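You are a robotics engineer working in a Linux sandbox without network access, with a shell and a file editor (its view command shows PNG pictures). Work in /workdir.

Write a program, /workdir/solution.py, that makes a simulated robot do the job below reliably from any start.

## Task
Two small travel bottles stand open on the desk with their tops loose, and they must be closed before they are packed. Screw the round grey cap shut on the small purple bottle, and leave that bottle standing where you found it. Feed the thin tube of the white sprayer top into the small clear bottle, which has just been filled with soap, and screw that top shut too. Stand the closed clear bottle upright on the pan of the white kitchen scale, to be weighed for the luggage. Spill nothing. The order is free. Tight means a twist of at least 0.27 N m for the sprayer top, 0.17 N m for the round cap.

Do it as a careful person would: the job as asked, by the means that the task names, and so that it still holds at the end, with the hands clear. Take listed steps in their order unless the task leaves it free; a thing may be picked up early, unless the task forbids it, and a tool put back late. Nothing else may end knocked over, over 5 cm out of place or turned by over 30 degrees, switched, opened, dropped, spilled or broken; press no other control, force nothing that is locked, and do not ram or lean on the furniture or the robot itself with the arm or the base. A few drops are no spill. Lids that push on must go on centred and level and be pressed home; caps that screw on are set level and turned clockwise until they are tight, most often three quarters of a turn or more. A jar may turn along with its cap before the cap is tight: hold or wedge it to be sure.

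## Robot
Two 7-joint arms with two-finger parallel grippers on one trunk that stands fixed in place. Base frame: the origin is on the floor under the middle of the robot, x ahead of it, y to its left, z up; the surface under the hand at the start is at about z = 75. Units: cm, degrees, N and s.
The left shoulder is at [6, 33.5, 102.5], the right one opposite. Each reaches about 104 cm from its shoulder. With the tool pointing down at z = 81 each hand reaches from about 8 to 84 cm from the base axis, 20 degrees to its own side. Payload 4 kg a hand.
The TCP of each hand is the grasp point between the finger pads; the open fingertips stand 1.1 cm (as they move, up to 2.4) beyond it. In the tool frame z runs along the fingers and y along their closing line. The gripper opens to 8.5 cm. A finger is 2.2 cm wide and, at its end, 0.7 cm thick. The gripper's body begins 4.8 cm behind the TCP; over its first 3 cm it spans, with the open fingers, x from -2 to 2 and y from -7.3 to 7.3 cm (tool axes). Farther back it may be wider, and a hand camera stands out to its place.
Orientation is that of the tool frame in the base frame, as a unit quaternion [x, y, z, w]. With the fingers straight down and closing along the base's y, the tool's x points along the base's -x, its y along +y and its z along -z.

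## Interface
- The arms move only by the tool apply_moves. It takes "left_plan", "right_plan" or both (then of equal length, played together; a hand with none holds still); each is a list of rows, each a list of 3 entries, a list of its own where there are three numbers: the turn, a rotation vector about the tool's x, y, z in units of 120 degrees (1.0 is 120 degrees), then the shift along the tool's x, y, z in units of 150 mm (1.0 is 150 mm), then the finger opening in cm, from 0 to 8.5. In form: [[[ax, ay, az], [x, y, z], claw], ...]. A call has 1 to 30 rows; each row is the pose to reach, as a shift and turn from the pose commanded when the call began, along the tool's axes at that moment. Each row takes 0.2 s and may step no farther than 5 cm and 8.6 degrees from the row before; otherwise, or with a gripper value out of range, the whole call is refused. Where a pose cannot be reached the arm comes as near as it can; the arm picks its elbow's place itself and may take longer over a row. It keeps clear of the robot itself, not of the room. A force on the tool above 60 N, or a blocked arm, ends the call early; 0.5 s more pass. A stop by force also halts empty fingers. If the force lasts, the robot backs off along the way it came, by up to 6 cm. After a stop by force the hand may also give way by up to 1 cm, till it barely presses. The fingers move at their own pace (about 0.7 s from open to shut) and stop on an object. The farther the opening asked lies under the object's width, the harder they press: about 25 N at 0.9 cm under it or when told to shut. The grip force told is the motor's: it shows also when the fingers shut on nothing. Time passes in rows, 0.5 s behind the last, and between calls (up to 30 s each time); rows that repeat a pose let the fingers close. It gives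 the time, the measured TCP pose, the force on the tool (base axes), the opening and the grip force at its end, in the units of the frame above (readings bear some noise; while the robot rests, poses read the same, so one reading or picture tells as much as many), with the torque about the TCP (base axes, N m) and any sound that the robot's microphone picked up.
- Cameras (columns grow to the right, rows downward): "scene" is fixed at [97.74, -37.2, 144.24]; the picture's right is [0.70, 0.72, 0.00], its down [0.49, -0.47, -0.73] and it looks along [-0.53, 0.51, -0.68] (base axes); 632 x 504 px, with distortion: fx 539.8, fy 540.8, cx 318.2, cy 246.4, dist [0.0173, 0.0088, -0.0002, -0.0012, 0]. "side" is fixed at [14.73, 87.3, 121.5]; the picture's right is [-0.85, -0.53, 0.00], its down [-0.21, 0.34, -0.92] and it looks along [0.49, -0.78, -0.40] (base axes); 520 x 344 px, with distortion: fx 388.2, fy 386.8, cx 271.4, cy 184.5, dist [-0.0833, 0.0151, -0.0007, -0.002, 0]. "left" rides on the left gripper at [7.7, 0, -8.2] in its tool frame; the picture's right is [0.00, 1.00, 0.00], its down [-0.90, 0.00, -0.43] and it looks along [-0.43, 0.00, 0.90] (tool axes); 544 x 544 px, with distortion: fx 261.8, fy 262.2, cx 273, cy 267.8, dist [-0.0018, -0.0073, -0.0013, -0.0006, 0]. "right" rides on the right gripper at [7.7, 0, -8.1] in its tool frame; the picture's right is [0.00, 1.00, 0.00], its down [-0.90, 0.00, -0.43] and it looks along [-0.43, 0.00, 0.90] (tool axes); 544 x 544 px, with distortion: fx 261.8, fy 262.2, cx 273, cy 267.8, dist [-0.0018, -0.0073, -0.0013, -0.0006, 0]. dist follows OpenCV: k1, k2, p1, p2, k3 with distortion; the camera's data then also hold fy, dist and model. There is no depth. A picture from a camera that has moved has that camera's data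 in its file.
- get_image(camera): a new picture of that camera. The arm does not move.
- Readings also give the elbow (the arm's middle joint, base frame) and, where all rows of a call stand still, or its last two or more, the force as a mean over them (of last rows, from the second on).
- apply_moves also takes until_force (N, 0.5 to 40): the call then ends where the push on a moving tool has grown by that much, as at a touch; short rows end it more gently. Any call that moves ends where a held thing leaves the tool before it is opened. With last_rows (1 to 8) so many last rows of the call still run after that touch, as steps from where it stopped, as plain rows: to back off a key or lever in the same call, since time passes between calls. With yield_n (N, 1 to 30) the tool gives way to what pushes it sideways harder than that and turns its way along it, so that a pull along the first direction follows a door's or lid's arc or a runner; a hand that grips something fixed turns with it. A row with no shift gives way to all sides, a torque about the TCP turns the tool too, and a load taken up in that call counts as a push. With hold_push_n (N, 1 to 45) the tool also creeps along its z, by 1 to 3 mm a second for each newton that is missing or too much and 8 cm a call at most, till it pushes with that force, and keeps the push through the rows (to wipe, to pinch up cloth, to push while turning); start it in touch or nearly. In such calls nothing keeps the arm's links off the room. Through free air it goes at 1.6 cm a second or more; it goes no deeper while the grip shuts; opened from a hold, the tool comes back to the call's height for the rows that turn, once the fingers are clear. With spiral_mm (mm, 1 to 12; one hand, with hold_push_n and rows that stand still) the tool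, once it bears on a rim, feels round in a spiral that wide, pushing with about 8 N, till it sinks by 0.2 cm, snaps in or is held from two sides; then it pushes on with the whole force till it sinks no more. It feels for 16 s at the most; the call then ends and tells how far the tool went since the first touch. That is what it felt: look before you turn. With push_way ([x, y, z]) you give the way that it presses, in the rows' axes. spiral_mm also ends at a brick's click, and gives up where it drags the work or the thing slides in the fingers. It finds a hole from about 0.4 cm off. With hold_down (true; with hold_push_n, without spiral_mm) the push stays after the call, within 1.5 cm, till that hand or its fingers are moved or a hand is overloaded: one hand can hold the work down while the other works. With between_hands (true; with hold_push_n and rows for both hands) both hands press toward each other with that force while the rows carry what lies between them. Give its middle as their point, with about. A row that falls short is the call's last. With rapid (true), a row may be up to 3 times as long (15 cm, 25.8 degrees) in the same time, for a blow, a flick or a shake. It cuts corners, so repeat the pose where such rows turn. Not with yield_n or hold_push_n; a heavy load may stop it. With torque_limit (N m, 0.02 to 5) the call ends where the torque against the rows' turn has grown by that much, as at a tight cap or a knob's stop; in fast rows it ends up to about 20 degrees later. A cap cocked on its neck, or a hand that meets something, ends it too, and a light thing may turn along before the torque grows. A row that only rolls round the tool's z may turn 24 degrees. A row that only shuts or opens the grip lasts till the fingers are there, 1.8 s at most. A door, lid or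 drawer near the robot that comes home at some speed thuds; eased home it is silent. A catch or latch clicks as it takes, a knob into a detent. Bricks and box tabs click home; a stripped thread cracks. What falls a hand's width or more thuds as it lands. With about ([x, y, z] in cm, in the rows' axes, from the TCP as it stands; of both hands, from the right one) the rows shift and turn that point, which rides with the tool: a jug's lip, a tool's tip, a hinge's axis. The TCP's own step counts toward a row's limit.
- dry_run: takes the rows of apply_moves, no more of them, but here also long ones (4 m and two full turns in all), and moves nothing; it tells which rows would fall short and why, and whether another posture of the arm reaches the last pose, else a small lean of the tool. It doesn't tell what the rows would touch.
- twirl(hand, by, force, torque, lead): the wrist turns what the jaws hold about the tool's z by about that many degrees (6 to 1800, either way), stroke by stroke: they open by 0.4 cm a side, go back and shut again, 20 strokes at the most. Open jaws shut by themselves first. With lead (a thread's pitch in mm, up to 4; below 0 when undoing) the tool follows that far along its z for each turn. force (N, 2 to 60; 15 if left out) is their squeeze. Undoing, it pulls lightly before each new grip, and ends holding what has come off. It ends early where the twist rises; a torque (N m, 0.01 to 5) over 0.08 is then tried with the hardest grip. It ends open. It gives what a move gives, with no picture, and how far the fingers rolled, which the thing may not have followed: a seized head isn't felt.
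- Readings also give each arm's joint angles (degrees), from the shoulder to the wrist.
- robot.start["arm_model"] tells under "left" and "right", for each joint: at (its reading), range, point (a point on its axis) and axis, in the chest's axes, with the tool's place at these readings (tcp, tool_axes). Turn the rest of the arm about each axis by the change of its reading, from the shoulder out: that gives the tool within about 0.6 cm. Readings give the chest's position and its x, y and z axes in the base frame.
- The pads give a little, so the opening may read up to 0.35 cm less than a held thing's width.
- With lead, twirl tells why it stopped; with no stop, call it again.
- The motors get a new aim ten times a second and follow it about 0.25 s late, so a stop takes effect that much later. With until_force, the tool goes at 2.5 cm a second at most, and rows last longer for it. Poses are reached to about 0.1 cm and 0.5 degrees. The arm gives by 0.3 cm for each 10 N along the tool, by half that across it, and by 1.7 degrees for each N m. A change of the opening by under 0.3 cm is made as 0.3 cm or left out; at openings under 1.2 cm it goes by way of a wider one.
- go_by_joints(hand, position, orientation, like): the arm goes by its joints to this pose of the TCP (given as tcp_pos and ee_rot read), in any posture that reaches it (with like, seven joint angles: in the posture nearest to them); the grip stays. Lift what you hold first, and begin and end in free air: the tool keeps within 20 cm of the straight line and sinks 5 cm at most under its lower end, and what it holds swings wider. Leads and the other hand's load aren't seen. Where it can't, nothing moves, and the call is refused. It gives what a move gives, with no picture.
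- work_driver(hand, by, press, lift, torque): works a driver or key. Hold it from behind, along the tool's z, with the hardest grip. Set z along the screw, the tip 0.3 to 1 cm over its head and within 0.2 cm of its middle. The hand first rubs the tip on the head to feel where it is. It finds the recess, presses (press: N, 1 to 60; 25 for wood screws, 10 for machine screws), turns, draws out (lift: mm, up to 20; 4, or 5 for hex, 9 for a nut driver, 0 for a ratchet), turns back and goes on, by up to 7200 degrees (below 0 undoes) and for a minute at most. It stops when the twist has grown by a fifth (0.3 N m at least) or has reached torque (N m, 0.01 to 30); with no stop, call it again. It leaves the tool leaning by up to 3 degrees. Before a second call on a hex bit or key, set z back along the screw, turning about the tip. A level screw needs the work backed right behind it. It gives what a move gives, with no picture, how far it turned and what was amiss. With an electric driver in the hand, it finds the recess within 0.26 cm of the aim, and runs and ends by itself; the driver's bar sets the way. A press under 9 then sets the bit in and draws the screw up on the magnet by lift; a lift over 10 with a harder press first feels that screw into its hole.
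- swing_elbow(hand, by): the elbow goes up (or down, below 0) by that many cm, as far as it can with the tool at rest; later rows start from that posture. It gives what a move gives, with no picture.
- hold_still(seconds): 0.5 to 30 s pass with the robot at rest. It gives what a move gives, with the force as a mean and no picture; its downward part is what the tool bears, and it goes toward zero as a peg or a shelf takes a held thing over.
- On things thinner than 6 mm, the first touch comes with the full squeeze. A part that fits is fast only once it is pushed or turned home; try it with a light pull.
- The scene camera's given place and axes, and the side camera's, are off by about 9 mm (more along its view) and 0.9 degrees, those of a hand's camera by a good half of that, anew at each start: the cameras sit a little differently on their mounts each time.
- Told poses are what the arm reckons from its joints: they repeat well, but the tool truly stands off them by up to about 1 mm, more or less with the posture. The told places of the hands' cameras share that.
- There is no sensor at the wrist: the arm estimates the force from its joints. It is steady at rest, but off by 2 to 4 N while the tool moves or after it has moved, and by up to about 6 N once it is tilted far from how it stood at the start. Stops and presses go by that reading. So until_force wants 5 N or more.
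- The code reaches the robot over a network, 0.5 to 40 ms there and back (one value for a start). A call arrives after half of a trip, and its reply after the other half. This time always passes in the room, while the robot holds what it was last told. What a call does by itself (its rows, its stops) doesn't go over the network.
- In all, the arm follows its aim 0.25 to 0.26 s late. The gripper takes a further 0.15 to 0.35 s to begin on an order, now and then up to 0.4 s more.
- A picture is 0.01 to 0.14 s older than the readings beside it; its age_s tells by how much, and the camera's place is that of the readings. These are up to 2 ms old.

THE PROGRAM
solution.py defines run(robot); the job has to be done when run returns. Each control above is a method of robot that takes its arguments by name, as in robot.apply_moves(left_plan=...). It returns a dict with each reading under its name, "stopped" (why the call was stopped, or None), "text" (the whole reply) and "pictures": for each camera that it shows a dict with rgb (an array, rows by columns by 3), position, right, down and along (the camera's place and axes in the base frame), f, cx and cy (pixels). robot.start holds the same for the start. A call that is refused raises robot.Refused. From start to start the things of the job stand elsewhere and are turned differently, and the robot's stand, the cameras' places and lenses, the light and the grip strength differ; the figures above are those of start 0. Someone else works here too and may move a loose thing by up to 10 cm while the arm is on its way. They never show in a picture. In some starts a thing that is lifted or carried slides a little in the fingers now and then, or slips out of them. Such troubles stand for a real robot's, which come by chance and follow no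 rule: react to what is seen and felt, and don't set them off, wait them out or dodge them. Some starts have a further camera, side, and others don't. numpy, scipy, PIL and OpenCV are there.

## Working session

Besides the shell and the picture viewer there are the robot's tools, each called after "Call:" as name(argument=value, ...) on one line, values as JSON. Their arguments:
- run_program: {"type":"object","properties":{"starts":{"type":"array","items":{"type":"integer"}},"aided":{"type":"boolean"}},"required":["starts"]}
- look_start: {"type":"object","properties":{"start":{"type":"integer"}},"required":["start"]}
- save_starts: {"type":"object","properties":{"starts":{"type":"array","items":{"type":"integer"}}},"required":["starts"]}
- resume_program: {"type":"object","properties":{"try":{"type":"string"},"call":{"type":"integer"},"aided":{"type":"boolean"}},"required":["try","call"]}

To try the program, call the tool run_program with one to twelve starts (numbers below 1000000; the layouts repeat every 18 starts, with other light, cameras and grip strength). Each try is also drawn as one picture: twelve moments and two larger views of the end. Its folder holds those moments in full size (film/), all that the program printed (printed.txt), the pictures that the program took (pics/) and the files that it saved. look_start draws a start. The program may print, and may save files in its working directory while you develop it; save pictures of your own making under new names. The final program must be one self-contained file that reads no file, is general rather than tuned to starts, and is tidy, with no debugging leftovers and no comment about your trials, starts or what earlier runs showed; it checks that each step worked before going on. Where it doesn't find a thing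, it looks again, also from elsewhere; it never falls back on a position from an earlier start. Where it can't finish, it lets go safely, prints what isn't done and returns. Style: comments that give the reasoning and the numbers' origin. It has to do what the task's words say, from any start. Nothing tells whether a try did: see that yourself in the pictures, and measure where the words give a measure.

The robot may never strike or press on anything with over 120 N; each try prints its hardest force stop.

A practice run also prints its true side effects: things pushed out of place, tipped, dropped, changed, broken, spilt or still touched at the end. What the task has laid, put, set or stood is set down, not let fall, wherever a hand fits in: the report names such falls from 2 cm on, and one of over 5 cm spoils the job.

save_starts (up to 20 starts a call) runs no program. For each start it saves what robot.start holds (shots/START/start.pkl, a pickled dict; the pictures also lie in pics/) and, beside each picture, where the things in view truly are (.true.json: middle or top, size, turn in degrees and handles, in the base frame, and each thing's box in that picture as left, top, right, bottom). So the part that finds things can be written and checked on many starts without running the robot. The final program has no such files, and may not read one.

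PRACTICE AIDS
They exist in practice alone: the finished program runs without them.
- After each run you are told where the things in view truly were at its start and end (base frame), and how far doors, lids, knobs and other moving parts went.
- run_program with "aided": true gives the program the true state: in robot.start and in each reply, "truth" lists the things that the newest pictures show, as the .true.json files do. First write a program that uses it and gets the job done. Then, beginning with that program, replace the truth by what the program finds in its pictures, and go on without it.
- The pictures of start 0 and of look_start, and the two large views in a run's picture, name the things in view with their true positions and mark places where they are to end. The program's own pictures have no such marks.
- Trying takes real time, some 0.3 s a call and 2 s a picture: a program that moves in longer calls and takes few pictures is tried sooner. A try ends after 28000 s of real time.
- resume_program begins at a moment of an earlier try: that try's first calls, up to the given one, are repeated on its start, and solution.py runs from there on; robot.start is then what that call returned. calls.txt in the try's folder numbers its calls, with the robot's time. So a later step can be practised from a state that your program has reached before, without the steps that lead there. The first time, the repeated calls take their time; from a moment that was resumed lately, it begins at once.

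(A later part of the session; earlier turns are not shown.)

Call:
run_program(starts=[2,3,4,5,9,11,12,14,15,16], aided=true)

```text
start 2: the program ran to its end; ended at 302 s after 215 calls; force stops 0; side effects: none; picture: runs/015_start2/film.png
truly, at the start (base frame, cm): cooling lotion bottle middle [43.4, 3.9, 78.7], turned -97.0 degrees; travel spray bottle middle [76.7, -12.1, 78.9], turned -172.0 degrees; kitchen scale pan top [59.8, 15.9, 76.8], turned -90.0 degrees; kitchen scale tare button middle [49.4, 10.4, 76.9], slid to -0.0 (shut 0.0, open 0.2); kitchen scale middle [58.0, 15.9, 75.9], turned -90.0 degrees; round cap middle [52.0, -7.0, 76.5], turned -90.0 degrees; sprayer top middle [69.1, 1.7, 76.6], turned -24.0 degrees; sprayer button middle [66.5, -2.2, 76.1], slid to -0.0 (shut 0.0, open 0.4); clear sprayer hood middle [66.5, -2.1, 76.1], turned -24.0 degrees
truly, at the end (base frame, cm): cooling lotion bottle middle [43.5, 3.8, 78.7], turned -96.0 degrees; travel spray bottle middle [59.9, 16.1, 80.7], turned -113.0 degrees; kitchen scale pan top [59.8, 15.9, 76.8], turned -90.0 degrees; clear sprayer hood middle [59.9, 16.1, 86.1], turned 16.0 degrees; sprayer button middle [59.9, 16.1, 86.3], slid to -0.0 (shut 0.0, open 0.4); sprayer top middle [59.9, 16.1, 81.6], turned 16.0 degrees; kitchen scale middle [58.0, 15.9, 75.9], turned -90.0 degrees; kitchen scale tare button middle [49.4, 10.4, 76.9], slid to -0.0 (shut 0.0, open 0.2); tissue middle [80.8, 52.9, 75.4], its own corners [[76.0, 62.9, 75.0], [72.9, 44.3, 75.4], [78.8, 51.2, 76.1], [89.7, 60.4, 75.1]], 85% lying open
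truly, parts that move: kitchen scale tare button slides from 0 (shut) to 2 (open) mm: -0 at the start, -0 to -0 on the way, -0 at the end; sprayer button slides from 0 (shut) to 4 (open) mm: -0 at the start, -0 to -0 on the way, -0 at the end; hand soap pump slides from 0 (shut) to 13 (open) mm: -0 at the start, -0 to -0 on the way, -0 at the end; right desk drawer slides from 0 (shut) to 350 (open) mm: 0 at the start, 0 to 0 on the way, 0 at the end

start 3: the program ran to its end; ended at 436 s after 332 calls; force stops 0; side effects: none; picture: runs/015_start3/film.png
truly, at the start (base frame, cm): cooling lotion bottle middle [44.5, -7.9, 78.7], turned -68.0 degrees; travel spray bottle middle [81.2, 1.4, 78.9], turned 166.0 degrees; kitchen scale pan top [59.8, 5.3, 76.8], turned -90.0 degrees; kitchen scale tare button middle [49.4, -0.2, 76.9], slid to -0.0 (shut 0.0, open 0.2); round cap middle [52.0, -17.0, 76.5], turned -90.0 degrees; kitchen scale middle [58.0, 5.3, 75.9], turned -90.0 degrees; clear sprayer hood middle [66.5, -12.1, 76.1], turned -24.0 degrees; sprayer button middle [66.5, -12.2, 76.1], slid to -0.0 (shut 0.0, open 0.4); sprayer top middle [69.1, -8.3, 76.6], turned -24.0 degrees
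truly, at the end (base frame, cm): cooling lotion bottle middle [44.5, -7.9, 78.7], turned -68.0 degrees; travel spray bottle middle [59.8, 5.2, 80.7], turned 134.0 degrees; kitchen scale pan top [59.8, 5.3, 76.8], turned -90.0 degrees; left desk drawer middle [59.0, 54.6, 64.9], slid to 0.0 (shut 0.0, open 35.0); pocket tissue pack middle [76.8, 60.2, 76.1], turned 10.0 degrees; round cap middle [44.5, -7.9, 82.9], turned -11.0 degrees; tissue middle [80.8, 42.9, 75.4], its own corners [[76.0, 52.9, 75.0], [72.9, 34.3, 75.4], [78.8, 41.2, 76.1], [89.7, 50.4, 75.1]], 85% lying open
truly, parts that move: kitchen scale tare button slides from 0 (shut) to 2 (open) mm: -0 at the start, -0 to -0 on the way, -0 at the end; sprayer button slides from 0 (shut) to 4 (open) mm: -0 at the start, -0 to -0 on the way, -0 at the end; right desk drawer slides from 0 (shut) to 350 (open) mm: 0 at the start, 0 to 0 on the way, 0 at the end; hand soap pump slides from 0 (shut) to 13 (open) mm: -0 at the start, -0 to -0 on the way, -0 at the end; left desk drawer slides from 0 (shut) to 350 (open) mm: 0 at the start, 0 to 0 on the way, 0 at the end; laptop lid turns from 0 (shut) to 135 (open) degrees: -0 at the start, -0 to -0 on the way, -0 at the end
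Setback: the right hand fell short of its goal
Setback: the right hand fell short of its goal
Setback: the right hand fell short of its goal
Setback: the right hand fell short of its goal

start 4: the program ran to its end; ended at 149 s after 112 calls; force stops 0; side effects: cooling is still touched; picture: runs/015_start4/film.png
truly, at the start (base frame, cm): cooling lotion bottle middle [36.9, -27.7, 78.7], turned 77.0 degrees; travel spray bottle middle [70.2, -5.6, 78.9], turned 4.0 degrees; kitchen scale pan top [54.8, 1.5, 76.8], turned -90.0 degrees; kitchen scale middle [53.0, 1.5, 75.9], turned -90.0 degrees; kitchen scale tare button middle [44.4, -4.0, 76.9], slid to -0.0 (shut 0.0, open 0.2); round cap middle [47.0, -17.0, 76.5], turned -90.0 degrees; sprayer top middle [64.1, -8.3, 76.6], turned -24.0 degrees; sprayer button middle [61.5, -12.2, 76.1], slid to -0.0 (shut 0.0, open 0.4); clear sprayer hood middle [61.5, -12.1, 76.1], turned -24.0 degrees
truly, at the end (base frame, cm): cooling lotion bottle middle [37.2, -26.2, 79.0], turned 64.0 degrees; travel spray bottle middle [70.2, -5.6, 78.9], turned 4.0 degrees; kitchen scale pan top [54.8, 1.5, 76.8], turned -90.0 degrees; round cap middle [37.1, -25.2, 83.0], turned -172.0 degrees; kitchen scale tare button middle [44.4, -4.0, 76.9], slid to -0.0 (shut 0.0, open 0.2); clear sprayer hood middle [61.5, -12.1, 76.1], turned -24.0 degrees; sprayer button middle [61.5, -12.2, 76.1], slid to -0.0 (shut 0.0, open 0.4); sprayer top middle [64.1, -8.3, 76.6], turned -24.0 degrees; kitchen scale middle [53.0, 1.5, 75.9], turned -90.0 degrees
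truly, parts that move: kitchen scale tare button slides from 0 (shut) to 2 (open) mm: -0 at the start, -0 to -0 on the way, -0 at the end; sprayer button slides from 0 (shut) to 4 (open) mm: -0 at the start, -0 to -0 on the way, -0 at the end; hand soap pump slides from 0 (shut) to 13 (open) mm: -0 at the start, -0 to -0 on the way, -0 at the end; right desk drawer slides from 0 (shut) to 350 (open) mm: 0 at the start, 0 to 0 on the way, 0 at the end
Setback: the right hand fell short of its goal
^^^^^^^^^^^^^^^^^^
  File "solution.py", line 313, in move
    raise Setback(f"the {self.side} hand fell short of its goal")
<run_path>.Setback: the right hand fell short of its goal

During handling of the above exception, another exception occurred:

Traceback (most recent call last):
  File "solution.py", line 1134, in run
    try: job.run()
         ~~~~~~~^^
  File "solution.py", line 1073, in run
    self.recover()
    ~~~~~~~~~~~~^^
  File "solution.py", line 1043, in recover
    self.let_go(hand)
    ~~~~~~~~~~~^^^^^^
  File "solution.py", line 852, in let_go
    self.withdraw(hand)
    ~~~~~~~~~~~~~^^^^^^
  File "solution.py", line 806, in withdraw
    hand.move(*hand.way_out[::-1])
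    ~~~~~~~~~^^^^^^^^^^^^^^^^^^^^^
  File "solution.py", line 313, in move
    raise Setback(f"the {self.side} hand fell short of its goal")
<run_path>.Setback: the right hand fell short of its goal

start 5: the program ran to its end; ended at 323 s after 223 calls; force stops 0; side effects: none; picture: runs/015_start5/film.png
truly, at the start (base frame, cm): cooling lotion bottle middle [44.5, -17.6, 78.7], turned 137.0 degrees; travel spray bottle middle [77.5, -29.3, 78.9], turned 139.0 degrees; kitchen scale pan top [59.8, 5.1, 76.8], turned -90.0 degrees; kitchen scale tare button middle [49.4, -0.4, 76.9], slid to -0.0 (shut 0.0, open 0.2); kitchen scale middle [58.0, 5.1, 75.9], turned -90.0 degrees; round cap middle [52.0, -17.0, 76.5], turned -90.0 degrees; sprayer top middle [69.1, -8.3, 76.6], turned -24.0 degrees; sprayer button middle [66.5, -12.2, 76.1], slid to -0.0 (shut 0.0, open 0.4); clear sprayer hood middle [66.5, -12.1, 76.1], turned -24.0 degrees
truly, at the end (base frame, cm): cooling lotion bottle middle [44.5, -17.6, 78.7], turned 136.0 degrees; travel spray bottle middle [59.9, 5.0, 80.7], turned 91.0 degrees; kitchen scale pan top [59.8, 5.1, 76.8], turned -90.0 degrees; round cap middle [44.5, -17.6, 82.9], turned -100.0 degrees; tissue middle [80.8, 42.9, 75.4], its own corners [[76.0, 52.9, 75.0], [72.9, 34.3, 75.4], [78.8, 41.2, 76.1], [89.7, 50.4, 75.1]], 85% lying open
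truly, parts that move: kitchen scale tare button slides from 0 (shut) to 2 (open) mm: -0 at the start, -0 to -0 on the way, -0 at the end; sprayer button slides from 0 (shut) to 4 (open) mm: -0 at the start, -0 to -0 on the way, -0 at the end; right desk drawer slides from 0 (shut) to 350 (open) mm: 0 at the start, 0 to 0 on the way, 0 at the end; hand soap pump slides from 0 (shut) to 13 (open) mm: -0 at the start, -0 to -0 on the way, -0 at the end; laptop lid turns from 0 (shut) to 135 (open) degrees: -0 at the start, -0 to -0 on the way, -0 at the end

start 9: the program ran to its end; ended at 313 s after 245 calls; force stops 0; side effects: travel is still touched; picture: runs/015_start9/film.png
truly, at the start (base frame, cm): cooling lotion bottle middle [62.5, 6.3, 78.7], turned 104.0 degrees; travel spray bottle middle [90.4, 1.7, 78.9], turned 91.0 degrees; kitchen scale pan top [55.0, 24.0, 76.8], turned -90.0 degrees; kitchen scale tare button middle [44.6, 18.5, 76.9], slid to -0.0 (shut 0.0, open 0.2); kitchen scale middle [53.2, 24.0, 75.9], turned -90.0 degrees; round cap middle [57.0, -12.0, 76.5], turned -90.0 degrees; sprayer top middle [74.1, -3.3, 76.6], turned -24.0 degrees; sprayer button middle [71.5, -7.2, 76.1], slid to -0.0 (shut 0.0, open 0.4); clear sprayer hood middle [71.5, -7.1, 76.1], turned -24.0 degrees
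truly, at the end (base frame, cm): cooling lotion bottle middle [62.5, 6.3, 78.7], turned 104.0 degrees; travel spray bottle middle [51.8, 0.4, 78.9], turned 73.0 degrees; kitchen scale pan top [55.0, 24.0, 76.8], turned -90.0 degrees; sprayer button middle [51.7, 0.6, 84.5], slid to -0.0 (shut 0.0, open 0.4); sprayer top middle [51.8, 0.4, 79.8], turned -99.0 degrees; clear sprayer hood middle [51.7, 0.6, 84.3], turned -99.0 degrees; round cap middle [57.0, -12.0, 76.5], turned -90.0 degrees; kitchen scale tare button middle [44.6, 18.5, 76.9], slid to -0.0 (shut 0.0, open 0.2); kitchen scale middle [53.2, 24.0, 75.9], turned -90.0 degrees; crumpled tissue middle [87.2, 26.9, 75.7], its own corners [[80.5, 28.2, 76.0], [85.8, 20.4, 75.8], [93.8, 24.9, 75.6], [90.3, 33.6, 75.5]], 74% lying open
truly, parts that move: kitchen scale tare button slides from 0 (shut) to 2 (open) mm: -0 at the start, -0 to -0 on the way, -0 at the end; sprayer button slides from 0 (shut) to 4 (open) mm: -0 at the start, -0 to -0 on the way, -0 at the end; right desk drawer slides from 0 (shut) to 350 (open) mm: 0 at the start, 0 to 0 on the way, 0 at the end; hand soap pump slides from 0 (shut) to 13 (open) mm: -0 at the start, -0 to -0 on the way, -0 at the end; left desk drawer slides from 0 (shut) to 350 (open) mm: 0 at the start, 0 to 0 on the way, 0 at the end
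Setback: no free way for the left arm
Setback: no free way for the left arm
Setback: no free way for the left arm
Setback: no free way for the left arm
Setback: no free way for the left arm
 + 0.1], first.R), angle=20)
    ~~~~~~~~~^^^^^^^^^^^^^^^^^^^^^^^^^^^^^^^^^^^^^^^^^^^^^^^^^^^^^^^^^^^^^
  File "solution.py", line 309, in move
    stopped = self.play(self.rows(poses[i:i + 30]))
  File "solution.py", line 296, in play
    return self.link.call("apply_moves", **{self.side + "_plan": rows}, **options)["stopped"]
           ~~~~~~~~~~~~~~^^^^^^^^^^^^^^^^^^^^^^^^^^^^^^^^^^^^^^^^^^^^^^^^^^^^^^^^^
  File "solution.py", line 409, in call
    self.reading = getattr(self.robot, name)(**arguments)
                   ~~~~~~~~~~~~~~~~~~~~~~~~~^^^^^^^^^^^^^
  File "solution.py", line 1104, in call
    try: r=f(**kw)
           ~^^^^^^
           ~~~~~~~~~~~~^^
Refused: row 1 steps farther than a row can; nothing moved

start 11: the program ran to its end; ended at 275 s after 193 calls; force stops 0; side effects: none; picture: runs/015_start11/film.png
truly, at the start (base frame, cm): cooling lotion bottle middle [63.2, -29.3, 78.7], turned 14.0 degrees; travel spray bottle middle [80.6, 18.8, 78.9], turned 91.0 degrees; kitchen scale pan top [64.8, 10.1, 76.8], turned -90.0 degrees; kitchen scale tare button middle [54.4, 4.6, 76.9], slid to -0.0 (shut 0.0, open 0.2); kitchen scale middle [63.0, 10.1, 75.9], turned -90.0 degrees; round cap middle [57.0, -7.0, 76.5], turned -90.0 degrees; sprayer top middle [74.1, 1.7, 76.6], turned -24.0 degrees; sprayer button middle [71.5, -2.2, 76.1], slid to -0.0 (shut 0.0, open 0.4); clear sprayer hood middle [71.5, -2.1, 76.1], turned -24.0 degrees
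truly, at the end (base frame, cm): cooling lotion bottle middle [63.2, -29.3, 78.7], turned 14.0 degrees; travel spray bottle middle [64.9, 9.9, 80.7], turned 53.0 degrees; kitchen scale pan top [64.8, 10.1, 76.8], turned -90.0 degrees; round cap middle [63.2, -29.3, 82.9], turned -120.0 degrees; clear sprayer hood middle [64.9, 9.9, 86.1], turned -91.0 degrees; sprayer button middle [64.9, 9.9, 86.3], slid to -0.0 (shut 0.0, open 0.4); sprayer top middle [64.9, 9.9, 81.6], turned -91.0 degrees
truly, parts that move: kitchen scale tare button slides from 0 (shut) to 2 (open) mm: -0 at the start, -0 to -0 on the way, -0 at the end; sprayer button slides from 0 (shut) to 4 (open) mm: -0 at the start, -0 to -0 on the way, -0 at the end; right desk drawer slides from 0 (shut) to 350 (open) mm: 0 at the start, 0 to 0 on the way, 0 at the end; hand soap pump slides from 0 (shut) to 13 (open) mm: -0 at the start, -0 to -0 on the way, -0 at the end; laptop lid turns from 0 (shut) to 135 (open) degrees: -0 at the start, -0 to -0 on the way, -0 at the end

start 12: the program ran to its end; ended at 255 s after 182 calls; force stops 0; side effects: travel is still touched; picture: runs/015_start12/film.png
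truly, at the start (base frame, cm): cooling lotion bottle middle [51.9, 14.8, 78.7], turned 130.0 degrees; travel spray bottle middle [76.6, 5.4, 78.9], turned -104.0 degrees; kitchen scale pan top [44.7, 29.0, 76.8], turned -90.0 degrees; kitchen scale middle [42.9, 29.0, 75.9], turned -90.0 degrees; kitchen scale tare button middle [34.3, 23.5, 76.9], slid to -0.0 (shut 0.0, open 0.2); round cap middle [47.0, -7.0, 76.5], turned -90.0 degrees; crumpled tissue middle [77.2, 31.9, 75.7], its own corners [[70.5, 33.2, 76.0], [75.8, 25.5, 75.8], [83.8, 29.9, 75.6], [80.3, 38.6, 75.5]], 74% lying open; clear sprayer hood middle [61.5, -2.1, 76.1], turned -24.0 degrees; sprayer button middle [61.5, -2.2, 76.1], slid to -0.0 (shut 0.0, open 0.4); sprayer top middle [64.1, 1.7, 76.6], turned -24.0 degrees; tissue middle [75.8, 52.9, 75.4], its own corners [[71.0, 62.9, 75.0], [67.9, 44.3, 75.4], [73.8, 51.2, 76.1], [84.7, 60.4, 75.1]], 85% lying open
truly, at the end (base frame, cm): cooling lotion bottle middle [51.9, 14.9, 78.7], turned 130.0 degrees; travel spray bottle middle [47.7, -0.2, 79.0], turned -116.0 degrees; kitchen scale pan top [44.7, 29.0, 76.8], turned -90.0 degrees; sprayer button middle [47.4, -0.3, 84.5], slid to -0.0 (shut 0.0, open 0.4); clear sprayer hood middle [47.4, -0.3, 84.4], turned -32.0 degrees; sprayer top middle [47.6, -0.2, 79.8], turned -32.0 degrees; round cap middle [51.9, 14.9, 82.9], turned -20.0 degrees; kitchen scale tare button middle [34.3, 23.5, 76.9], slid to -0.0 (shut 0.0, open 0.2); kitchen scale middle [42.9, 29.0, 75.9], turned -90.0 degrees; pointed cap middle [87.6, -6.5, 84.1], turned -90.0 degrees; saline bottle middle [87.6, -6.5, 78.7], turned -90.0 degrees; leather pouch middle [90.3, 9.8, 78.9]; hand soap bottle middle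 [88.4, -19.3, 82.8], turned -132.0 degrees; hand soap pump middle [87.6, -18.6, 93.7], slid to -0.0 (shut 0.0, open 1.3); hand soap bottle collar middle [88.4, -19.3, 83.6], turned -132.0 degrees; crumpled tissue middle [77.2, 31.9, 75.7], its own corners [[70.5, 33.2, 76.0], [75.8, 25.5, 75.8], [83.8, 29.9, 75.6], [80.3, 38.6, 75.5]], 74% lying open
truly, parts that move: kitchen scale tare button slides from 0 (shut) to 2 (open) mm: -0 at the start, -0 to -0 on the way, -0 at the end; sprayer button slides from 0 (shut) to 4 (open) mm: -0 at the start, -0 to -0 on the way, -0 at the end; hand soap pump slides from 0 (shut) to 13 (open) mm: -0 at the start, -0 to -0 on the way, -0 at the end; right desk drawer slides from 0 (shut) to 350 (open) mm: 0 at the start, 0 to 0 on the way, 0 at the end
 + 0.1], first.R), angle=20)
    ~~~~~~~~~^^^^^^^^^^^^^^^^^^^^^^^^^^^^^^^^^^^^^^^^^^^^^^^^^^^^^^^^^^^^^
  File "solution.py", line 309, in move
    stopped = self.play(self.rows(poses[i:i + 30]))
  File "solution.py", line 296, in play
    return self.link.call("apply_moves", **{self.side + "_plan": rows}, **options)["stopped"]
           ~~~~~~~~~~~~~~^^^^^^^^^^^^^^^^^^^^^^^^^^^^^^^^^^^^^^^^^^^^^^^^^^^^^^^^^
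  File "solution.py", line 409, in call
    self.reading = getattr(self.robot, name)(**arguments)
                   ~~~~~~~~~~~~~~~~~~~~~~~~~^^^^^^^^^^^^^
  File "solution.py", line 1104, in call
    try: r=f(**kw)
           ~^^^^^^
           ~~~~~~~~~~~~^^
Refused: row 1 steps farther than a row can; nothing moved

start 14: the program ran to its end; ended at 351 s after 236 calls; force stops 0; side effects: travel/hood was dropped, not set down; picture: runs/015_start14/film.png
truly, at the start (base frame, cm): cooling lotion bottle middle [62.7, -18.2, 78.7], turned -78.0 degrees; travel spray bottle middle [74.6, -29.0, 78.9], turned -109.0 degrees; kitchen scale pan top [59.8, 10.1, 76.8], turned -90.0 degrees; kitchen scale tare button middle [49.4, 4.6, 76.9], slid to -0.0 (shut 0.0, open 0.2); kitchen scale middle [58.0, 10.1, 75.9], turned -90.0 degrees; round cap middle [52.0, -17.0, 76.5], turned -90.0 degrees; sprayer top middle [63.7, -20.6, 76.5], turned -67.0 degrees; sprayer button middle [68.1, -19.0, 76.1], slid to -0.0 (shut 0.0, open 0.4); clear sprayer hood middle [68.0, -19.0, 76.1], turned -67.0 degrees
truly, at the end (base frame, cm): cooling lotion bottle middle [62.7, -18.2, 78.7], turned -77.0 degrees; travel spray bottle middle [52.1, -8.0, 78.9], turned -153.0 degrees; kitchen scale pan top [59.8, 10.1, 76.8], turned -90.0 degrees; sprayer top middle [71.0, -34.4, 76.6], turned 28.0 degrees; left desk drawer middle [59.0, 54.6, 64.9], slid to 0.0 (shut 0.0, open 35.0); sprayer button middle [72.6, -38.8, 76.1], slid to -0.0 (shut 0.0, open 0.4); clear sprayer hood middle [72.6, -38.7, 76.1], turned 28.0 degrees; round cap middle [62.7, -18.2, 82.9], turned 22.0 degrees; pocket tissue pack middle [76.8, 60.2, 76.1], turned 10.0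 degrees; tissue middle [80.8, 42.9, 75.4], its own corners [[76.0, 52.9, 75.0], [72.9, 34.3, 75.4], [78.8, 41.2, 76.1], [89.7, 50.4, 75.1]], 85% lying open; kitchen scale middle [58.0, 10.1, 75.9], turned -90.0 degrees
truly, parts that move: kitchen scale tare button slides from 0 (shut) to 2 (open) mm: -0 at the start, -0 to -0 on the way, -0 at the end; sprayer button slides from 0 (shut) to 4 (open) mm: -0 at the start, -0 to -0 on the way, -0 at the end; right desk drawer slides from 0 (shut) to 350 (open) mm: 0 at the start, 0 to 0 on the way, 0 at the end; hand soap pump slides from 0 (shut) to 13 (open) mm: -0 at the start, -0 to -0 on the way, -0 at the end; left desk drawer slides from 0 (shut) to 350 (open) mm: 0 at the start, 0 to 0 on the way, 0 at the end; laptop lid turns from 0 (shut) to 135 (open) degrees: -0 at the start, -0 to -0 on the way, -0 at the end
Setback: the right hand fell short of its goal
Setback: the sprayer top is not where it was
Setback: no way to feed the tube in
Setback: the right arm was stopped: stopped (right hand): the held thing left the tool; the commanded pose is now the measured one
Not done: the clear bottle is not closed: no hand can move the clear bottle
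Not done: the clear bottle is not on the scale: the bottle is not closed

start 15: the program ran to its end; ended at 331 s after 261 calls; force stops 0; side effects: none; picture: runs/015_start15/film.png
truly, at the start (base frame, cm): cooling lotion bottle middle [66.6, 2.3, 78.7], turned -90.0 degrees; travel spray bottle middle [86.6, -11.3, 78.9], turned -173.0 degrees; kitchen scale pan top [64.8, 13.7, 76.8], turned -90.0 degrees; kitchen scale tare button middle [54.4, 8.2, 76.9], slid to -0.0 (shut 0.0, open 0.2); kitchen scale middle [63.0, 13.7, 75.9], turned -90.0 degrees; round cap middle [57.0, -12.0, 76.5], turned -90.0 degrees; sprayer top middle [74.1, -3.3, 76.6], turned -24.0 degrees; sprayer button middle [71.5, -7.2, 76.1], slid to -0.0 (shut 0.0, open 0.4); clear sprayer hood middle [71.5, -7.1, 76.1], turned -24.0 degrees
truly, at the end (base frame, cm): cooling lotion bottle middle [66.7, 2.1, 78.7], turned -92.0 degrees; travel spray bottle middle [64.8, 13.7, 80.7], turned 164.0 degrees; kitchen scale pan top [64.8, 13.7, 76.8], turned -90.0 degrees; left desk drawer middle [64.0, 59.6, 64.9], slid to 0.0 (shut 0.0, open 35.0); clear sprayer hood middle [64.8, 13.7, 86.2], turned -55.0 degrees; sprayer button middle [64.8, 13.7, 86.3], slid to -0.0 (shut 0.0, open 0.4); sprayer top middle [64.8, 13.7, 81.6], turned -55.0 degrees; round cap middle [57.0, -12.0, 76.5], turned -90.0 degrees; kitchen scale middle [63.0, 13.7, 75.9], turned -90.0 degrees; kitchen scale tare button middle [54.4, 8.2, 76.9], slid to -0.0 (shut 0.0, open 0.2)
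truly, parts that move: kitchen scale tare button slides from 0 (shut) to 2 (open) mm: -0 at the start, -0 to -0 on the way, -0 at the end; sprayer button slides from 0 (shut) to 4 (open) mm: -0 at the start, -0 to -0 on the way, -0 at the end; right desk drawer slides from 0 (shut) to 350 (open) mm: 0 at the start, 0 to 0 on the way, 0 at the end; hand soap pump slides from 0 (shut) to 13 (open) mm: -0 at the start, -0 to -0 on the way, -0 at the end; left desk drawer slides from 0 (shut) to 350 (open) mm: 0 at the start, 0 to 0 on the way, 0 at the end; laptop lid turns from 0 (shut) to 135 (open) degrees: -0 at the start, -0 to -0 on the way, -0 at the end
Setback: no free way for the left arm
Setback: no free way for the left arm
Setback: no free way for the left arm
Setback: no free way for the left arm
Setback: no free way for the left arm
Not done: the purple bottle is not closed

start 16: the program ran to its end; ended at 320 s after 230 calls; force stops 0; side effects: none; picture: runs/015_start16/film.png
truly, at the start (base frame, cm): cooling lotion bottle middle [41.9, 24.3, 78.7], turned 98.0 degrees; travel spray bottle middle [70.1, 7.5, 78.9], turned -62.0 degrees; kitchen scale pan top [59.8, 39.2, 76.8], turned -90.0 degrees; round cap middle [52.0, -12.0, 76.5], turned -90.0 degrees; kitchen scale tare button middle [49.4, 33.7, 76.9], slid to -0.0 (shut 0.0, open 0.2); clear sprayer hood middle [66.5, -7.1, 76.1], turned -24.0 degrees; sprayer button middle [66.5, -7.2, 76.1], slid to -0.0 (shut 0.0, open 0.4); sprayer top middle [69.1, -3.3, 76.6], turned -24.0 degrees; kitchen scale middle [58.0, 39.2, 75.9], turned -90.0 degrees; right desk drawer middle [59.0, -5.3, 64.9], slid to 0.0 (shut 0.0, open 35.0); hand soap pump middle [92.6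, -23.6, 93.7], slid to -0.0 (shut 0.0, open 1.3); hand soap bottle collar middle [93.4, -24.3, 83.6], turned -132.0 degrees
truly, at the end (base frame, cm): cooling lotion bottle middle [41.9, 24.3, 78.7], turned 98.0 degrees; travel spray bottle middle [59.7, 38.9, 80.7], turned 2.0 degrees; kitchen scale pan top [59.8, 39.2, 76.8], turned -90.0 degrees; clear sprayer hood middle [59.7, 38.9, 86.1], turned 23.0 degrees; sprayer button middle [59.7, 38.9, 86.3], slid to -0.0 (shut 0.0, open 0.4); sprayer top middle [59.7, 38.9, 81.6], turned 23.0 degrees; kitchen scale tare button middle [49.4, 33.7, 76.9], slid to -0.0 (shut 0.0, open 0.2); kitchen scale middle [58.0, 39.2, 75.9], turned -90.0 degrees; round cap middle [41.9, 24.3, 82.9], turned -10.0 degrees; left desk drawer middle [59.0, 59.6, 64.9], slid to 0.0 (shut 0.0, open 35.0); tissue middle [80.8, 47.9, 75.4], its own corners [[76.0, 57.9, 75.0], [72.9, 39.3, 75.4], [78.8, 46.2, 76.1], [89.7, 55.4, 75.1]], 85% lying open; pocket tissue pack middle [76.8, 65.2, 76.1], turned 10.0 degrees
truly, parts that move: kitchen scale tare button slides from 0 (shut) to 2 (open) mm: -0 at the start, -0 to -0 on the way, -0 at the end; sprayer button slides from 0 (shut) to 4 (open) mm: -0 at the start, -0 to -0 on the way, -0 at the end; right desk drawer slides from 0 (shut) to 350 (open) mm: 0 at the start, 0 to 0 on the way, 0 at the end; hand soap pump slides from 0 (shut) to 13 (open) mm: -0 at the start, -0 to -0 on the way, -0 at the end; left desk drawer slides from 0 (shut) to 350 (open) mm: 0 at the start, 0 to 0 on the way, 0 at the end; lamp neck turns from -25 (shut) to 20 (open) degrees: 0 at the start, 0 to 0 on the way, 0 at the end
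Setback: the right hand fell short of its goal
```

```bash
cd /workdir; for s in 3 4 14 16; do echo == $s; grep -B2 -m2 '## Setback' runs/015_start$s/log.txt | cut -c1-330; done; echo; grep -c REFUSED runs/015*/log.txt | tr '\n' ' '; grep -m2 REFUSED runs/015_start9/log.txt; grep -B1 -m1 '## Setb' runs/015_start9/log.txt | cut -c1-200; grep WATCH runs/015*/log.txt | cut -c10-170 | head -30
```

```text
== 3
stroke 6 ff 35 34 turned 559 z 9.30 rel 155 bot 167 topz 79.9 | top -0.06 0.03 0.02 | hold 0.22 0.04 0.03 | Fh [10. -5. -0.] [11. -8.  0.]
166 t222 ap r n4 p[ 56.8 -16.4  84.3] q[-16  66 -76  84  64  79   6] o3.64/4 F[-6  6  1]  
## Setback: the right hand fell short of its goal
--
stroke 4 ff 35 35 turned 398 z 8.93 rel -40 bot 136 topz 79.8 | top -0.16 -0.12 0.62 | hold 0.07 0.18 -0.84 | Fh [-4.  4.  1.] [-7. 10.  3.]
214 t285 ap r n3 p[ 55.3 -15.   91.9] q[ -8  47 -55  79  38  74 -60] o3.60/0 F[ 0 -1  0]  
## Setback: the right hand fell short of its goal
== 4
stroke 13 ff 2 26 turned 1070 z 7.46 rel 125 bot 64 topz 83.0 | top -0.40 -0.37 0.14 | hold 0.16 0.07 -0.10 | Fh [-11.   4.   3.] [ 2. -0. -1.]
110 t145 ap r n5 p[ 37.7 -28.2  82.8] q[ -39   50  -76  127   63   59 -115] o4.21/0 F[12 -9 -1]  
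## Setback: the right hand fell short of its goal
== 14
126 t194 go r n0 p[55.4 -9.5 96.9] q[-10  54  -2 116  79 -87 -10] o1.96/29 F[-1  0 -1]  
127 t198 ap r n23 p[56.  -8.4 95.5] q[  28   63  -34  128  -46 -118   17] o1.96/29 F[ 1 -4  1]  
## Setback: the right hand fell short of its goal
--
160 t245 go r n0 p[ 57.6 -30.5  95.6] q[ -4  30   0  84 -12  64   2] o4.20/0 F[-1 -2  1]  
161 t248 go r n0 p[58.7 -8.8 90.8] q[ 20  53   1  50  -9  89 -34] o4.20/0 F[-1 -1  0]  
## Setback: the sprayer top is not where it was
== 16
stroke 7 ff 37 37 turned 639 z 9.81 rel 20 bot -75 topz 79.8 | top -0.09 -0.15 0.47 | hold 0.18 0.22 -0.43 | Fh [ 1. -1.  0.] [-8.  4.  3.]
185 t252 ap r n3 p[55.   0.6 91.7] q[ 13  54 -52  62  41  81 -98] o3.51/0 F[ 0 -1  0]  
## Setback: the right hand fell short of its goal

runs/015_start11/log.txt:0 runs/015_start12/log.txt:3 runs/015_start14/log.txt:2 runs/015_start15/log.txt:30 runs/015_start16/log.txt:0 runs/015_start2/log.txt:0 runs/015_start3/log.txt:0 runs/015_start4/log.txt:0 runs/015_start5/log.txt:0 runs/015_start9/log.txt:31 REFUSED it found no way there; nothing moved [ 57. -12.  92.] [ 41.  60.  -0.  31.   0.  89. -41.]
REFUSED it found no way there; nothing moved [ 57. -12.  92.] [ 41.  60.  -0.  31.   0.  89. -41.]
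REFUSED it found no way there; nothing moved [ 57. -12.  92.] [ 41.  60.  -0.  31.   0.  89. -41.]
## Setback: no free way for the left arm
start11/log.txt:   WATCH travel spray bottle in None [80.6 18.8 78.9] -> [ 56.1 -11.9  78.9] tilt 0 yaw 91.0
start11/log.txt:   WATCH clear sprayer hood in None [ 56.1 -11.8  84.8] -> [ 56.1 -11.8  84.4] tilt 0 yaw 72.0
start11/log.txt:   WATCH clear sprayer hood in None [ 56.1 -11.8  84.4] -> [ 56.4 -12.   84.4] tilt 0 yaw -60.0
start12/log.txt:   WATCH travel spray bottle in None [76.6  5.4 78.9] -> [48.   0.  78.9] tilt 0 yaw -100.0
start12/log.txt:   WATCH clear sprayer hood in None [48.1  0.  84.8] -> [48.   0.  84.4] tilt 0 yaw 43.0
start12/log.txt:   WATCH clear sprayer hood in None [48.   0.  84.4] -> [47.7 -0.2 84.4] tilt 1 yaw -31.0
start12/log.txt:   WATCH travel spray bottle in left [0.75 0.04 0.74] -> [0.68 0.04 0.35] tilt 3 yaw -116.0
start14/log.txt:   WATCH travel spray bottle in None [ 74.6 -29.   78.9] -> [56.  -7.9 78.9] tilt 0 yaw -153.0
start14/log.txt:   WATCH clear sprayer hood in None [ 68.  -19.   76.1] -> [58.  -8.6 85.3] tilt 4 yaw -115.0
start14/log.txt:   WATCH travel spray bottle in None [56.  -7.9 78.9] -> [52.  -4.1 78.9] tilt 0 yaw -154.0
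start14/log.txt:   WATCH clear sprayer hood in None [58.  -8.6 85.3] -> [ 67.8 -17.6  76.1] tilt 95 yaw 72.0
start14/log.txt:   WATCH travel spray bottle in None [52.  -4.  78.9] -> [52.1 -8.  78.9] tilt 0 yaw -154.0
start14/log.txt:   WATCH clear sprayer hood in None [ 67.8 -17.6  76.1] -> [ 77.9 -17.9  76.1] tilt 96 yaw 61.0
start15/log.txt:   WATCH travel spray bottle in None [ 86.6 -11.3  78.9] -> [60.1 -4.  78.9] tilt 0 yaw -172.0
start15/log.txt:   WATCH clear sprayer hood in None [60.2 -4.  84.8] -> [60.2 -4.  84.4] tilt 1 yaw 23.0
start16/log.txt:   WATCH travel spray bottle in None [70.1  7.5 78.9] -> [56.1 -0.1 78.9] tilt 0 yaw -62.0
start16/log.txt:   WATCH clear sprayer hood in None [56.  -0.1 84.8] -> [56.   0.  84.4] tilt 0 yaw 15.0
start2/log.txt:   WATCH travel spray bottle in None [ 76.7 -12.1  78.9] -> [52.1 -4.1 78.9] tilt 0 yaw -147.0
start2/log.txt:   WATCH clear sprayer hood in None [52.2 -4.2 84.8] -> [52.2 -4.1 84.4] tilt 1 yaw 39.0
start3/log.txt:   WATCH travel spray bottle in None [81.2  1.4 78.9] -> [ 56.1 -16.   78.9] tilt 0 yaw 166.0
start3/log.txt:   WATCH clear sprayer hood in None [ 56.  -15.9  84.8] -> [ 56.  -15.9  84.4] tilt 0 yaw -171.0
start3/log.txt:   WATCH travel spray bottle in left [0.84 0.01 0.75] -> [0.58 0.01 0.06] tilt 1 yaw 136.0
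start3/log.txt:   WATCH clear sprayer hood in None [ 56.  -15.9  84.4] -> [ 55.3 -16.3  84.4] tilt 1 yaw 96.0
start4/log.txt:   WATCH round cap in None [ 36.9 -27.7  83.1] -> [ 36.8 -27.4  82.9] tilt 0 yaw -173.0
start4/log.txt:   WATCH cooling lotion bottle in left [0.64 0.05 0.73] -> [0.39 0.06 0.33] tilt 4 yaw 62.0
start4/log.txt:   WATCH round cap in None [ 36.8 -27.4  82.9] -> [ 37.1 -26.4  83. ] tilt 4 yaw -175.0
start4/log.txt:   WATCH round cap in None [ 37.1 -26.4  83. ] -> [ 37.4 -25.7  83. ] tilt 8 yaw -174.0
start4/log.txt:   WATCH round cap in None [ 37.4 -25.7  83. ] -> [ 37.4 -25.3  83. ] tilt 12 yaw -172.0
start5/log.txt:   WATCH travel spray bottle in None [ 77.5 -29.3  78.9] -> [ 56.1 -15.9  78.9] tilt 0 yaw 114.0
start5/log.txt:   WATCH clear sprayer hood in None [ 56.1 -15.9  84.8] -> [ 56.2 -15.9  84.4] tilt 0 yaw -13.0
```

```bash
cd /workdir; for s in 2 5 11; do echo == $s; grep -E '^stroke' runs/015_start$s/log.txt | cut -c7-200; done; grep -h short runs/015*/log.txt | grep -v '^[0-9#]' | cut -c1-19 | tr '\n' ';'; grep -h -m1 '^stroke' runs/015*/log.txt | cut -c10-18 | tr '\n' ';';  grep -h END runs/015*/log.txt | tr '\n' ';'
```

```text
== 2
 0 ff 20 32 turned 80 z 10.26 rel -15 bot -96 topz 83.1 | top 0.10 0.09 -0.00 | hold -0.10 -0.08 -0.06 | Fh [-1.  0.  0.] [ 1.  1. -0.]
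 1 ff 17 32 turned 160 z 10.01 rel -95 bot -96 topz 83.1 | top -0.01 -0.02 -0.00 | hold -0.15 -0.07 -0.05 | Fh [-0. -1. -0.] [-1.  1. -0.]
 2 ff 18 32 turned 240 z 10.05 rel -175 bot -96 topz 83.0 | top -0.04 0.08 0.04 | hold 0.07 0.08 -0.01 | Fh [0. 0. 0.] [-1.  0.  0.]
 3 ff 19 32 turned 320 z 9.94 rel 105 bot -96 topz 83.0 | top -0.14 -0.22 0.02 | hold -0.10 0.01 -0.12 | Fh [-2.  1. -0.] [-3.  2. -1.]
 4 ff 18 32 turned 400 z 9.71 rel 50 bot -96 topz 82.9 | top -0.06 0.04 0.19 | hold 0.36 0.08 0.04 | Fh [-2.  1. -0.] [-1.  2.  0.]
 5 ff 18 32 turned 479 z 9.41 rel 50 bot -96 topz 82.9 | top 0.04 0.05 0.20 | hold -0.05 0.13 0.00 | Fh [-0. -1. -2.] [-0.  2.  0.]
 6 ff 18 32 turned 559 z 9.08 rel 50 bot -96 topz 82.9 | top 0.12 0.15 0.24 | hold -0.06 -0.14 -0.23 | Fh [ 0. -1.  0.] [-3. -1. -1.]
 7 ff 18 31 turned 639 z 8.83 rel 50 bot -96 topz 82.9 | top 0.22 0.20 0.23 | hold -0.06 -0.04 -0.06 | Fh [0. 2. 1.] [-1. -1.  1.]
 8 ff 18 32 turned 719 z 8.57 rel 50 bot -96 topz 82.9 | top -0.11 -0.03 0.11 | hold -0.07 -0.03 -0.28 | Fh [-0.  0.  1.] [-1.  2.  0.]
 9 ff 17 32 turned 799 z 8.36 rel 50 bot -96 topz 82.9 | top 0.18 0.11 0.24 | hold 0.31 0.34 -0.06 | Fh [ 2. -0. -2.] [-1.  2. -1.]
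 10 ff 18 32 turned 879 z 8.22 rel 50 bot -96 topz 82.9 | top 0.03 0.01 0.07 | hold -0.39 -0.34 -0.29 | Fh [-3. -0. -2.] [-2.  1. -0.]
 11 ff 17 31 turned 958 z 8.05 rel 50 bot -96 topz 82.9 | top -0.10 -0.14 0.03 | hold 0.06 0.18 -0.28 | Fh [-1. -0.  2.] [0. 2. 0.]
 0 ff 32 32 turned 80 z 9.50 rel -132 bot -148 topz 80.1 | top 0.10 0.13 0.03 | hold 0.10 0.04 -0.04 | Fh [1. 0. 0.] [ 1. -0.  1.]
 1 ff 32 31 turned 160 z 9.27 rel 148 bot -148 topz 80.1 | top -0.01 -0.03 0.10 | hold -0.02 -0.10 -0.28 | Fh [ 2. -1. -1.] [3. 1. 1.]
 2 ff 31 32 turned 241 z 9.05 rel 68 bot -148 topz 80.0 | top 0.01 0.04 0.01 | hold 0.02 -0.22 -0.01 | Fh [-0.  1. -1.] [ 2. -0. -0.]
 3 ff 32 31 turned 321 z 8.97 rel -13 bot -148 topz 79.9 | top -0.03 -0.03 -0.05 | hold 0.04 0.02 0.03 | Fh [ 2. -2.  0.] [ 3. -2. -0.]
 4 ff 32 32 turned 401 z 8.84 rel -92 bot -149 topz 79.9 | top -0.01 0.10 0.06 | hold 0.13 -0.05 -0.20 | Fh [ 1. -1. -1.] [ 4. -0.  1.]
 5 ff 32 32 turned 481 z 8.78 rel -172 bot -149 topz 79.8 | top -0.01 0.01 0.00 | hold -0.21 0.01 -0.09 | Fh [ 4. -1.  1.] [ 2. -1.  0.]
 6 ff 32 32 turned 560 z 8.77 rel 129 bot -162 topz 79.8 | top 0.12 0.08 0.53 | hold 0.26 0.28 -0.54 | Fh [ 2. -4.  1.] [ 1. -3. -0.]
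 7 ff 32 31 turned 639 z 8.82 rel 129 bot -163 topz 79.8 | top -0.05 -0.07 0.45 | hold -0.55 -0.49 -0.72 | Fh [-2.  3. -2.] [ 1.  2. -2.]
== 5
 0 ff 22 42 turned 80 z 10.22 rel 44 bot 137 topz 83.1 | top -0.14 -0.13 -0.01 | hold -0.01 0.00 -0.04 | Fh [ 0.  1. -0.] [ 2.  1. -0.]
 1 ff 20 42 turned 160 z 10.05 rel -35 bot 136 topz 83.1 | top 0.13 0.04 0.23 | hold 0.17 0.10 -0.05 | Fh [ 0. -0. -0.] [ 4. -0. -1.]
 2 ff 19 42 turned 240 z 9.83 rel -115 bot 136 topz 83.0 | top -0.04 0.02 0.08 | hold 0.03 -0.09 0.06 | Fh [3. 0. 3.] [3. 1. 2.]
 3 ff 21 42 turned 320 z 9.62 rel 165 bot 136 topz 82.9 | top -0.06 -0.03 0.00 | hold 0.14 0.02 0.02 | Fh [1. 1. 1.] [2. 1. 0.]
 4 ff 20 42 turned 399 z 9.43 rel 124 bot 136 topz 82.9 | top -0.10 -0.11 0.31 | hold -0.23 -0.11 -0.31 | Fh [ 2.  4. -2.] [ 3.  2. -0.]
 5 ff 20 42 turned 479 z 9.25 rel 124 bot 136 topz 82.9 | top 0.06 0.10 0.36 | hold 0.19 0.21 -0.22 | Fh [-1. -1.  1.] [ 1.  0. -0.]
 6 ff 20 42 turned 558 z 9.07 rel 124 bot 136 topz 82.9 | top -0.06 -0.05 0.26 | hold -0.26 -0.26 -0.47 | Fh [1. 0. 0.] [ 3. -0.  0.]
 7 ff 19 42 turned 638 z 8.72 rel 124 bot 136 topz 82.9 | top -0.10 -0.15 0.31 | hold 0.29 0.32 -0.11 | Fh [-2.  1.  0.] [ 2. -1.  0.]
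 8 ff 20 42 turned 717 z 8.32 rel 124 bot 136 topz 82.9 | top 0.05 0.03 0.43 | hold 0.19 0.23 -0.31 | Fh [ 1.  0. -1.] [ 3.  0. -2.]
 9 ff 20 42 turned 796 z 8.18 rel 124 bot 136 topz 82.9 | top 0.17 0.04 0.49 | hold -0.38 -0.25 -0.40 | Fh [ 1.  3. -1.] [3. 0. 1.]
 0 ff 42 42 turned 80 z 9.56 rel -87 bot 115 topz 80.1 | top 0.09 0.11 0.01 | hold -0.23 -0.19 -0.09 | Fh [0. 0. 2.] [ 1.  0. -0.]
 1 ff 42 42 turned 160 z 9.29 rel -166 bot 115 topz 80.0 | top 0.03 0.04 0.01 | hold 0.43 0.03 0.03 | Fh [-1. -2. -1.] [-0. -2. -1.]
 2 ff 42 42 turned 240 z 9.04 rel 113 bot 115 topz 80.0 | top -0.08 -0.04 -0.11 | hold -0.16 -0.18 -0.11 | Fh [ 1. -2.  1.] [ 0. -2.  0.]
 3 ff 42 42 turned 320 z 8.77 rel 33 bot 115 topz 79.9 | top 0.09 0.23 0.01 | hold 0.14 0.25 0.24 | Fh [-2. -2. -1.] [-2. -3.  2.]
 4 ff 42 42 turned 400 z 8.56 rel -48 bot 115 topz 79.9 | top 0.02 -0.01 -0.07 | hold 0.18 0.06 -0.28 | Fh [-1. -2. -1.] [-0.  0. -1.]
 5 ff 42 42 turned 480 z 8.40 rel -128 bot 115 topz 79.8 | top -0.11 -0.09 -0.03 | hold -0.15 -0.03 -0.07 | Fh [ 1. -4. -1.] [ 1. -4. -2.]
 6 ff 42 42 turned 560 z 8.24 rel 177 bot 115 topz 79.8 | top -0.25 -0.22 0.29 | hold -0.07 -0.20 -0.21 | Fh [-1.  0. -1.] [-4.  0. -0.]
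 7 ff 42 42 turned 639 z 8.26 rel 174 bot 115 topz 79.8 | top 0.02 -0.09 0.43 | hold 0.23 0.16 -0.24 | Fh [-2. -2.  2.] [-3. -1.  2.]
 8 ff 42 42 turned 718 z 8.24 rel 173 bot 115 topz 79.8 | top 0.06 0.18 0.47 | hold -0.05 -0.15 -0.29 | Fh [ 1. -2.  1.] [-2.  1.  0.]
 9 ff 42 42 turned 797 z 8.25 rel 173 bot 115 topz 79.8 | top -0.17 -0.14 0.47 | hold 0.23 0.22 -0.32 | Fh [-0. -1.  1.] [-2.  1.  1.]
== 11
 0 ff 20 34 turned 80 z 10.17 rel 146 bot 14 topz 83.1 | top -0.11 -0.11 0.03 | hold 0.00 0.00 -0.02 | Fh [-0.  0.  0.] [2. 0. 0.]
 1 ff 19 34 turned 161 z 9.89 rel 66 bot 14 topz 83.1 | top 0.05 0.04 0.08 | hold 0.05 0.01 0.13 | Fh [0. 0. 1.] [2. 1. 0.]
 2 ff 19 33 turned 241 z 9.56 rel -15 bot 14 topz 83.0 | top 0.03 0.01 0.07 | hold -0.08 -0.06 -0.07 | Fh [-1.  2.  0.] [ 1.  2. -0.]
 3 ff 20 34 turned 321 z 9.24 rel -95 bot 14 topz 82.9 | top -0.08 -0.03 0.05 | hold 0.28 0.17 0.24 | Fh [-2.  2.  1.] [-0.  3.  1.]
 4 ff 19 34 turned 400 z 8.89 rel -134 bot 14 topz 82.9 | top -0.07 -0.10 0.41 | hold -0.13 -0.01 -0.33 | Fh [ 1.  2. -1.] [ 3.  2. -0.]
 5 ff 19 34 turned 479 z 8.32 rel -134 bot 14 topz 82.9 | top 0.03 0.02 0.36 | hold 0.05 0.06 -0.33 | Fh [-1. -2.  0.] [ 2.  1. -1.]
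 0 ff 34 34 turned 80 z 9.62 rel -43 bot 90 topz 80.1 | top 0.05 0.03 0.03 | hold -0.26 -0.21 -0.04 | Fh [ 1. -0. -0.] [ 2. -2. -1.]
 1 ff 34 34 turned 160 z 9.31 rel -123 bot 90 topz 80.0 | top 0.02 0.11 0.04 | hold -0.07 -0.12 -0.13 | Fh [ 0. -4. -0.] [ 1. -4. -1.]
 2 ff 33 34 turned 240 z 9.06 rel 157 bot 90 topz 80.0 | top -0.05 -0.10 -0.08 | hold 0.13 -0.10 -0.11 | Fh [ 2. -2. -1.] [ 2. -2. -1.]
 3 ff 34 34 turned 320 z 8.79 rel 80 bot 90 topz 79.9 | top 0.00 -0.06 -0.05 | hold -0.10 -0.23 -0.18 | Fh [ 0. -3. -0.] [-0. -4. -1.]
 4 ff 33 34 turned 400 z 8.51 rel 28 bot 90 topz 79.9 | top -0.05 -0.13 0.04 | hold 0.03 -0.14 -0.30 | Fh [ 1. -6. -0.] [ 2. -5. -1.]
 5 ff 34 34 turned 480 z 8.30 rel -18 bot 90 topz 79.9 | top -0.12 -0.12 -0.00 | hold -0.29 -0.15 -0.05 | Fh [ 1. -6. -2.] [ 1. -5. -2.]
 6 ff 34 34 turned 559 z 8.20 rel -96 bot 90 topz 79.8 | top -0.03 0.02 0.18 | hold 0.24 0.09 0.01 | Fh [ 0. -7. -1.] [ 2. -7. -1.]
 7 ff 34 34 turned 638 z 8.21 rel -139 bot 79 topz 79.8 | top -0.00 0.08 0.52 | hold -0.30 -0.20 -0.69 | Fh [-2. -4.  0.] [-1. -3.  2.]
 8 ff 34 34 turned 717 z 8.20 rel -143 bot 78 topz 79.8 | top -0.04 -0.12 0.62 | hold -0.16 -0.21 -0.73 | Fh [ 0. -2. -0.] [-0. -3. -1.]
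cap short 0.2801857;sprayer short -0.04;cap short 0.3001926;sprayer short -0.01;cap short 0.2502427;sprayer short 0.039;cap short 0.3099274;sprayer short -0.01;cap short 0.3899422;sprayer short -0.02;cap short 0.3195288;sprayer short 0.083;cap short 0.3200507;    raise Setback(f;<run_path>.Setback:;    raise Setback(f;<run_path>.Setback:;cap short 0.2899899;sprayer short -0.01;sprayer short -0.06;ff 20 34 ;ff 20 32 ;ff 17 29 ;ff 33 32 ;ff 19 37 ;ff 20 32 ;ff 21 35 ;ff 26 26 ;ff 22 42 ;ff 34 35 ;END real 376 cpu 9;END real 460 cpu 18;END real 593 cpu 28;END real 407 cpu 9;END real 477 cpu 16;END real 472 cpu 11;END real 585 cpu 8;END real 189 cpu 3;END real 436 cpu 5;END real 375 cpu 21;
```

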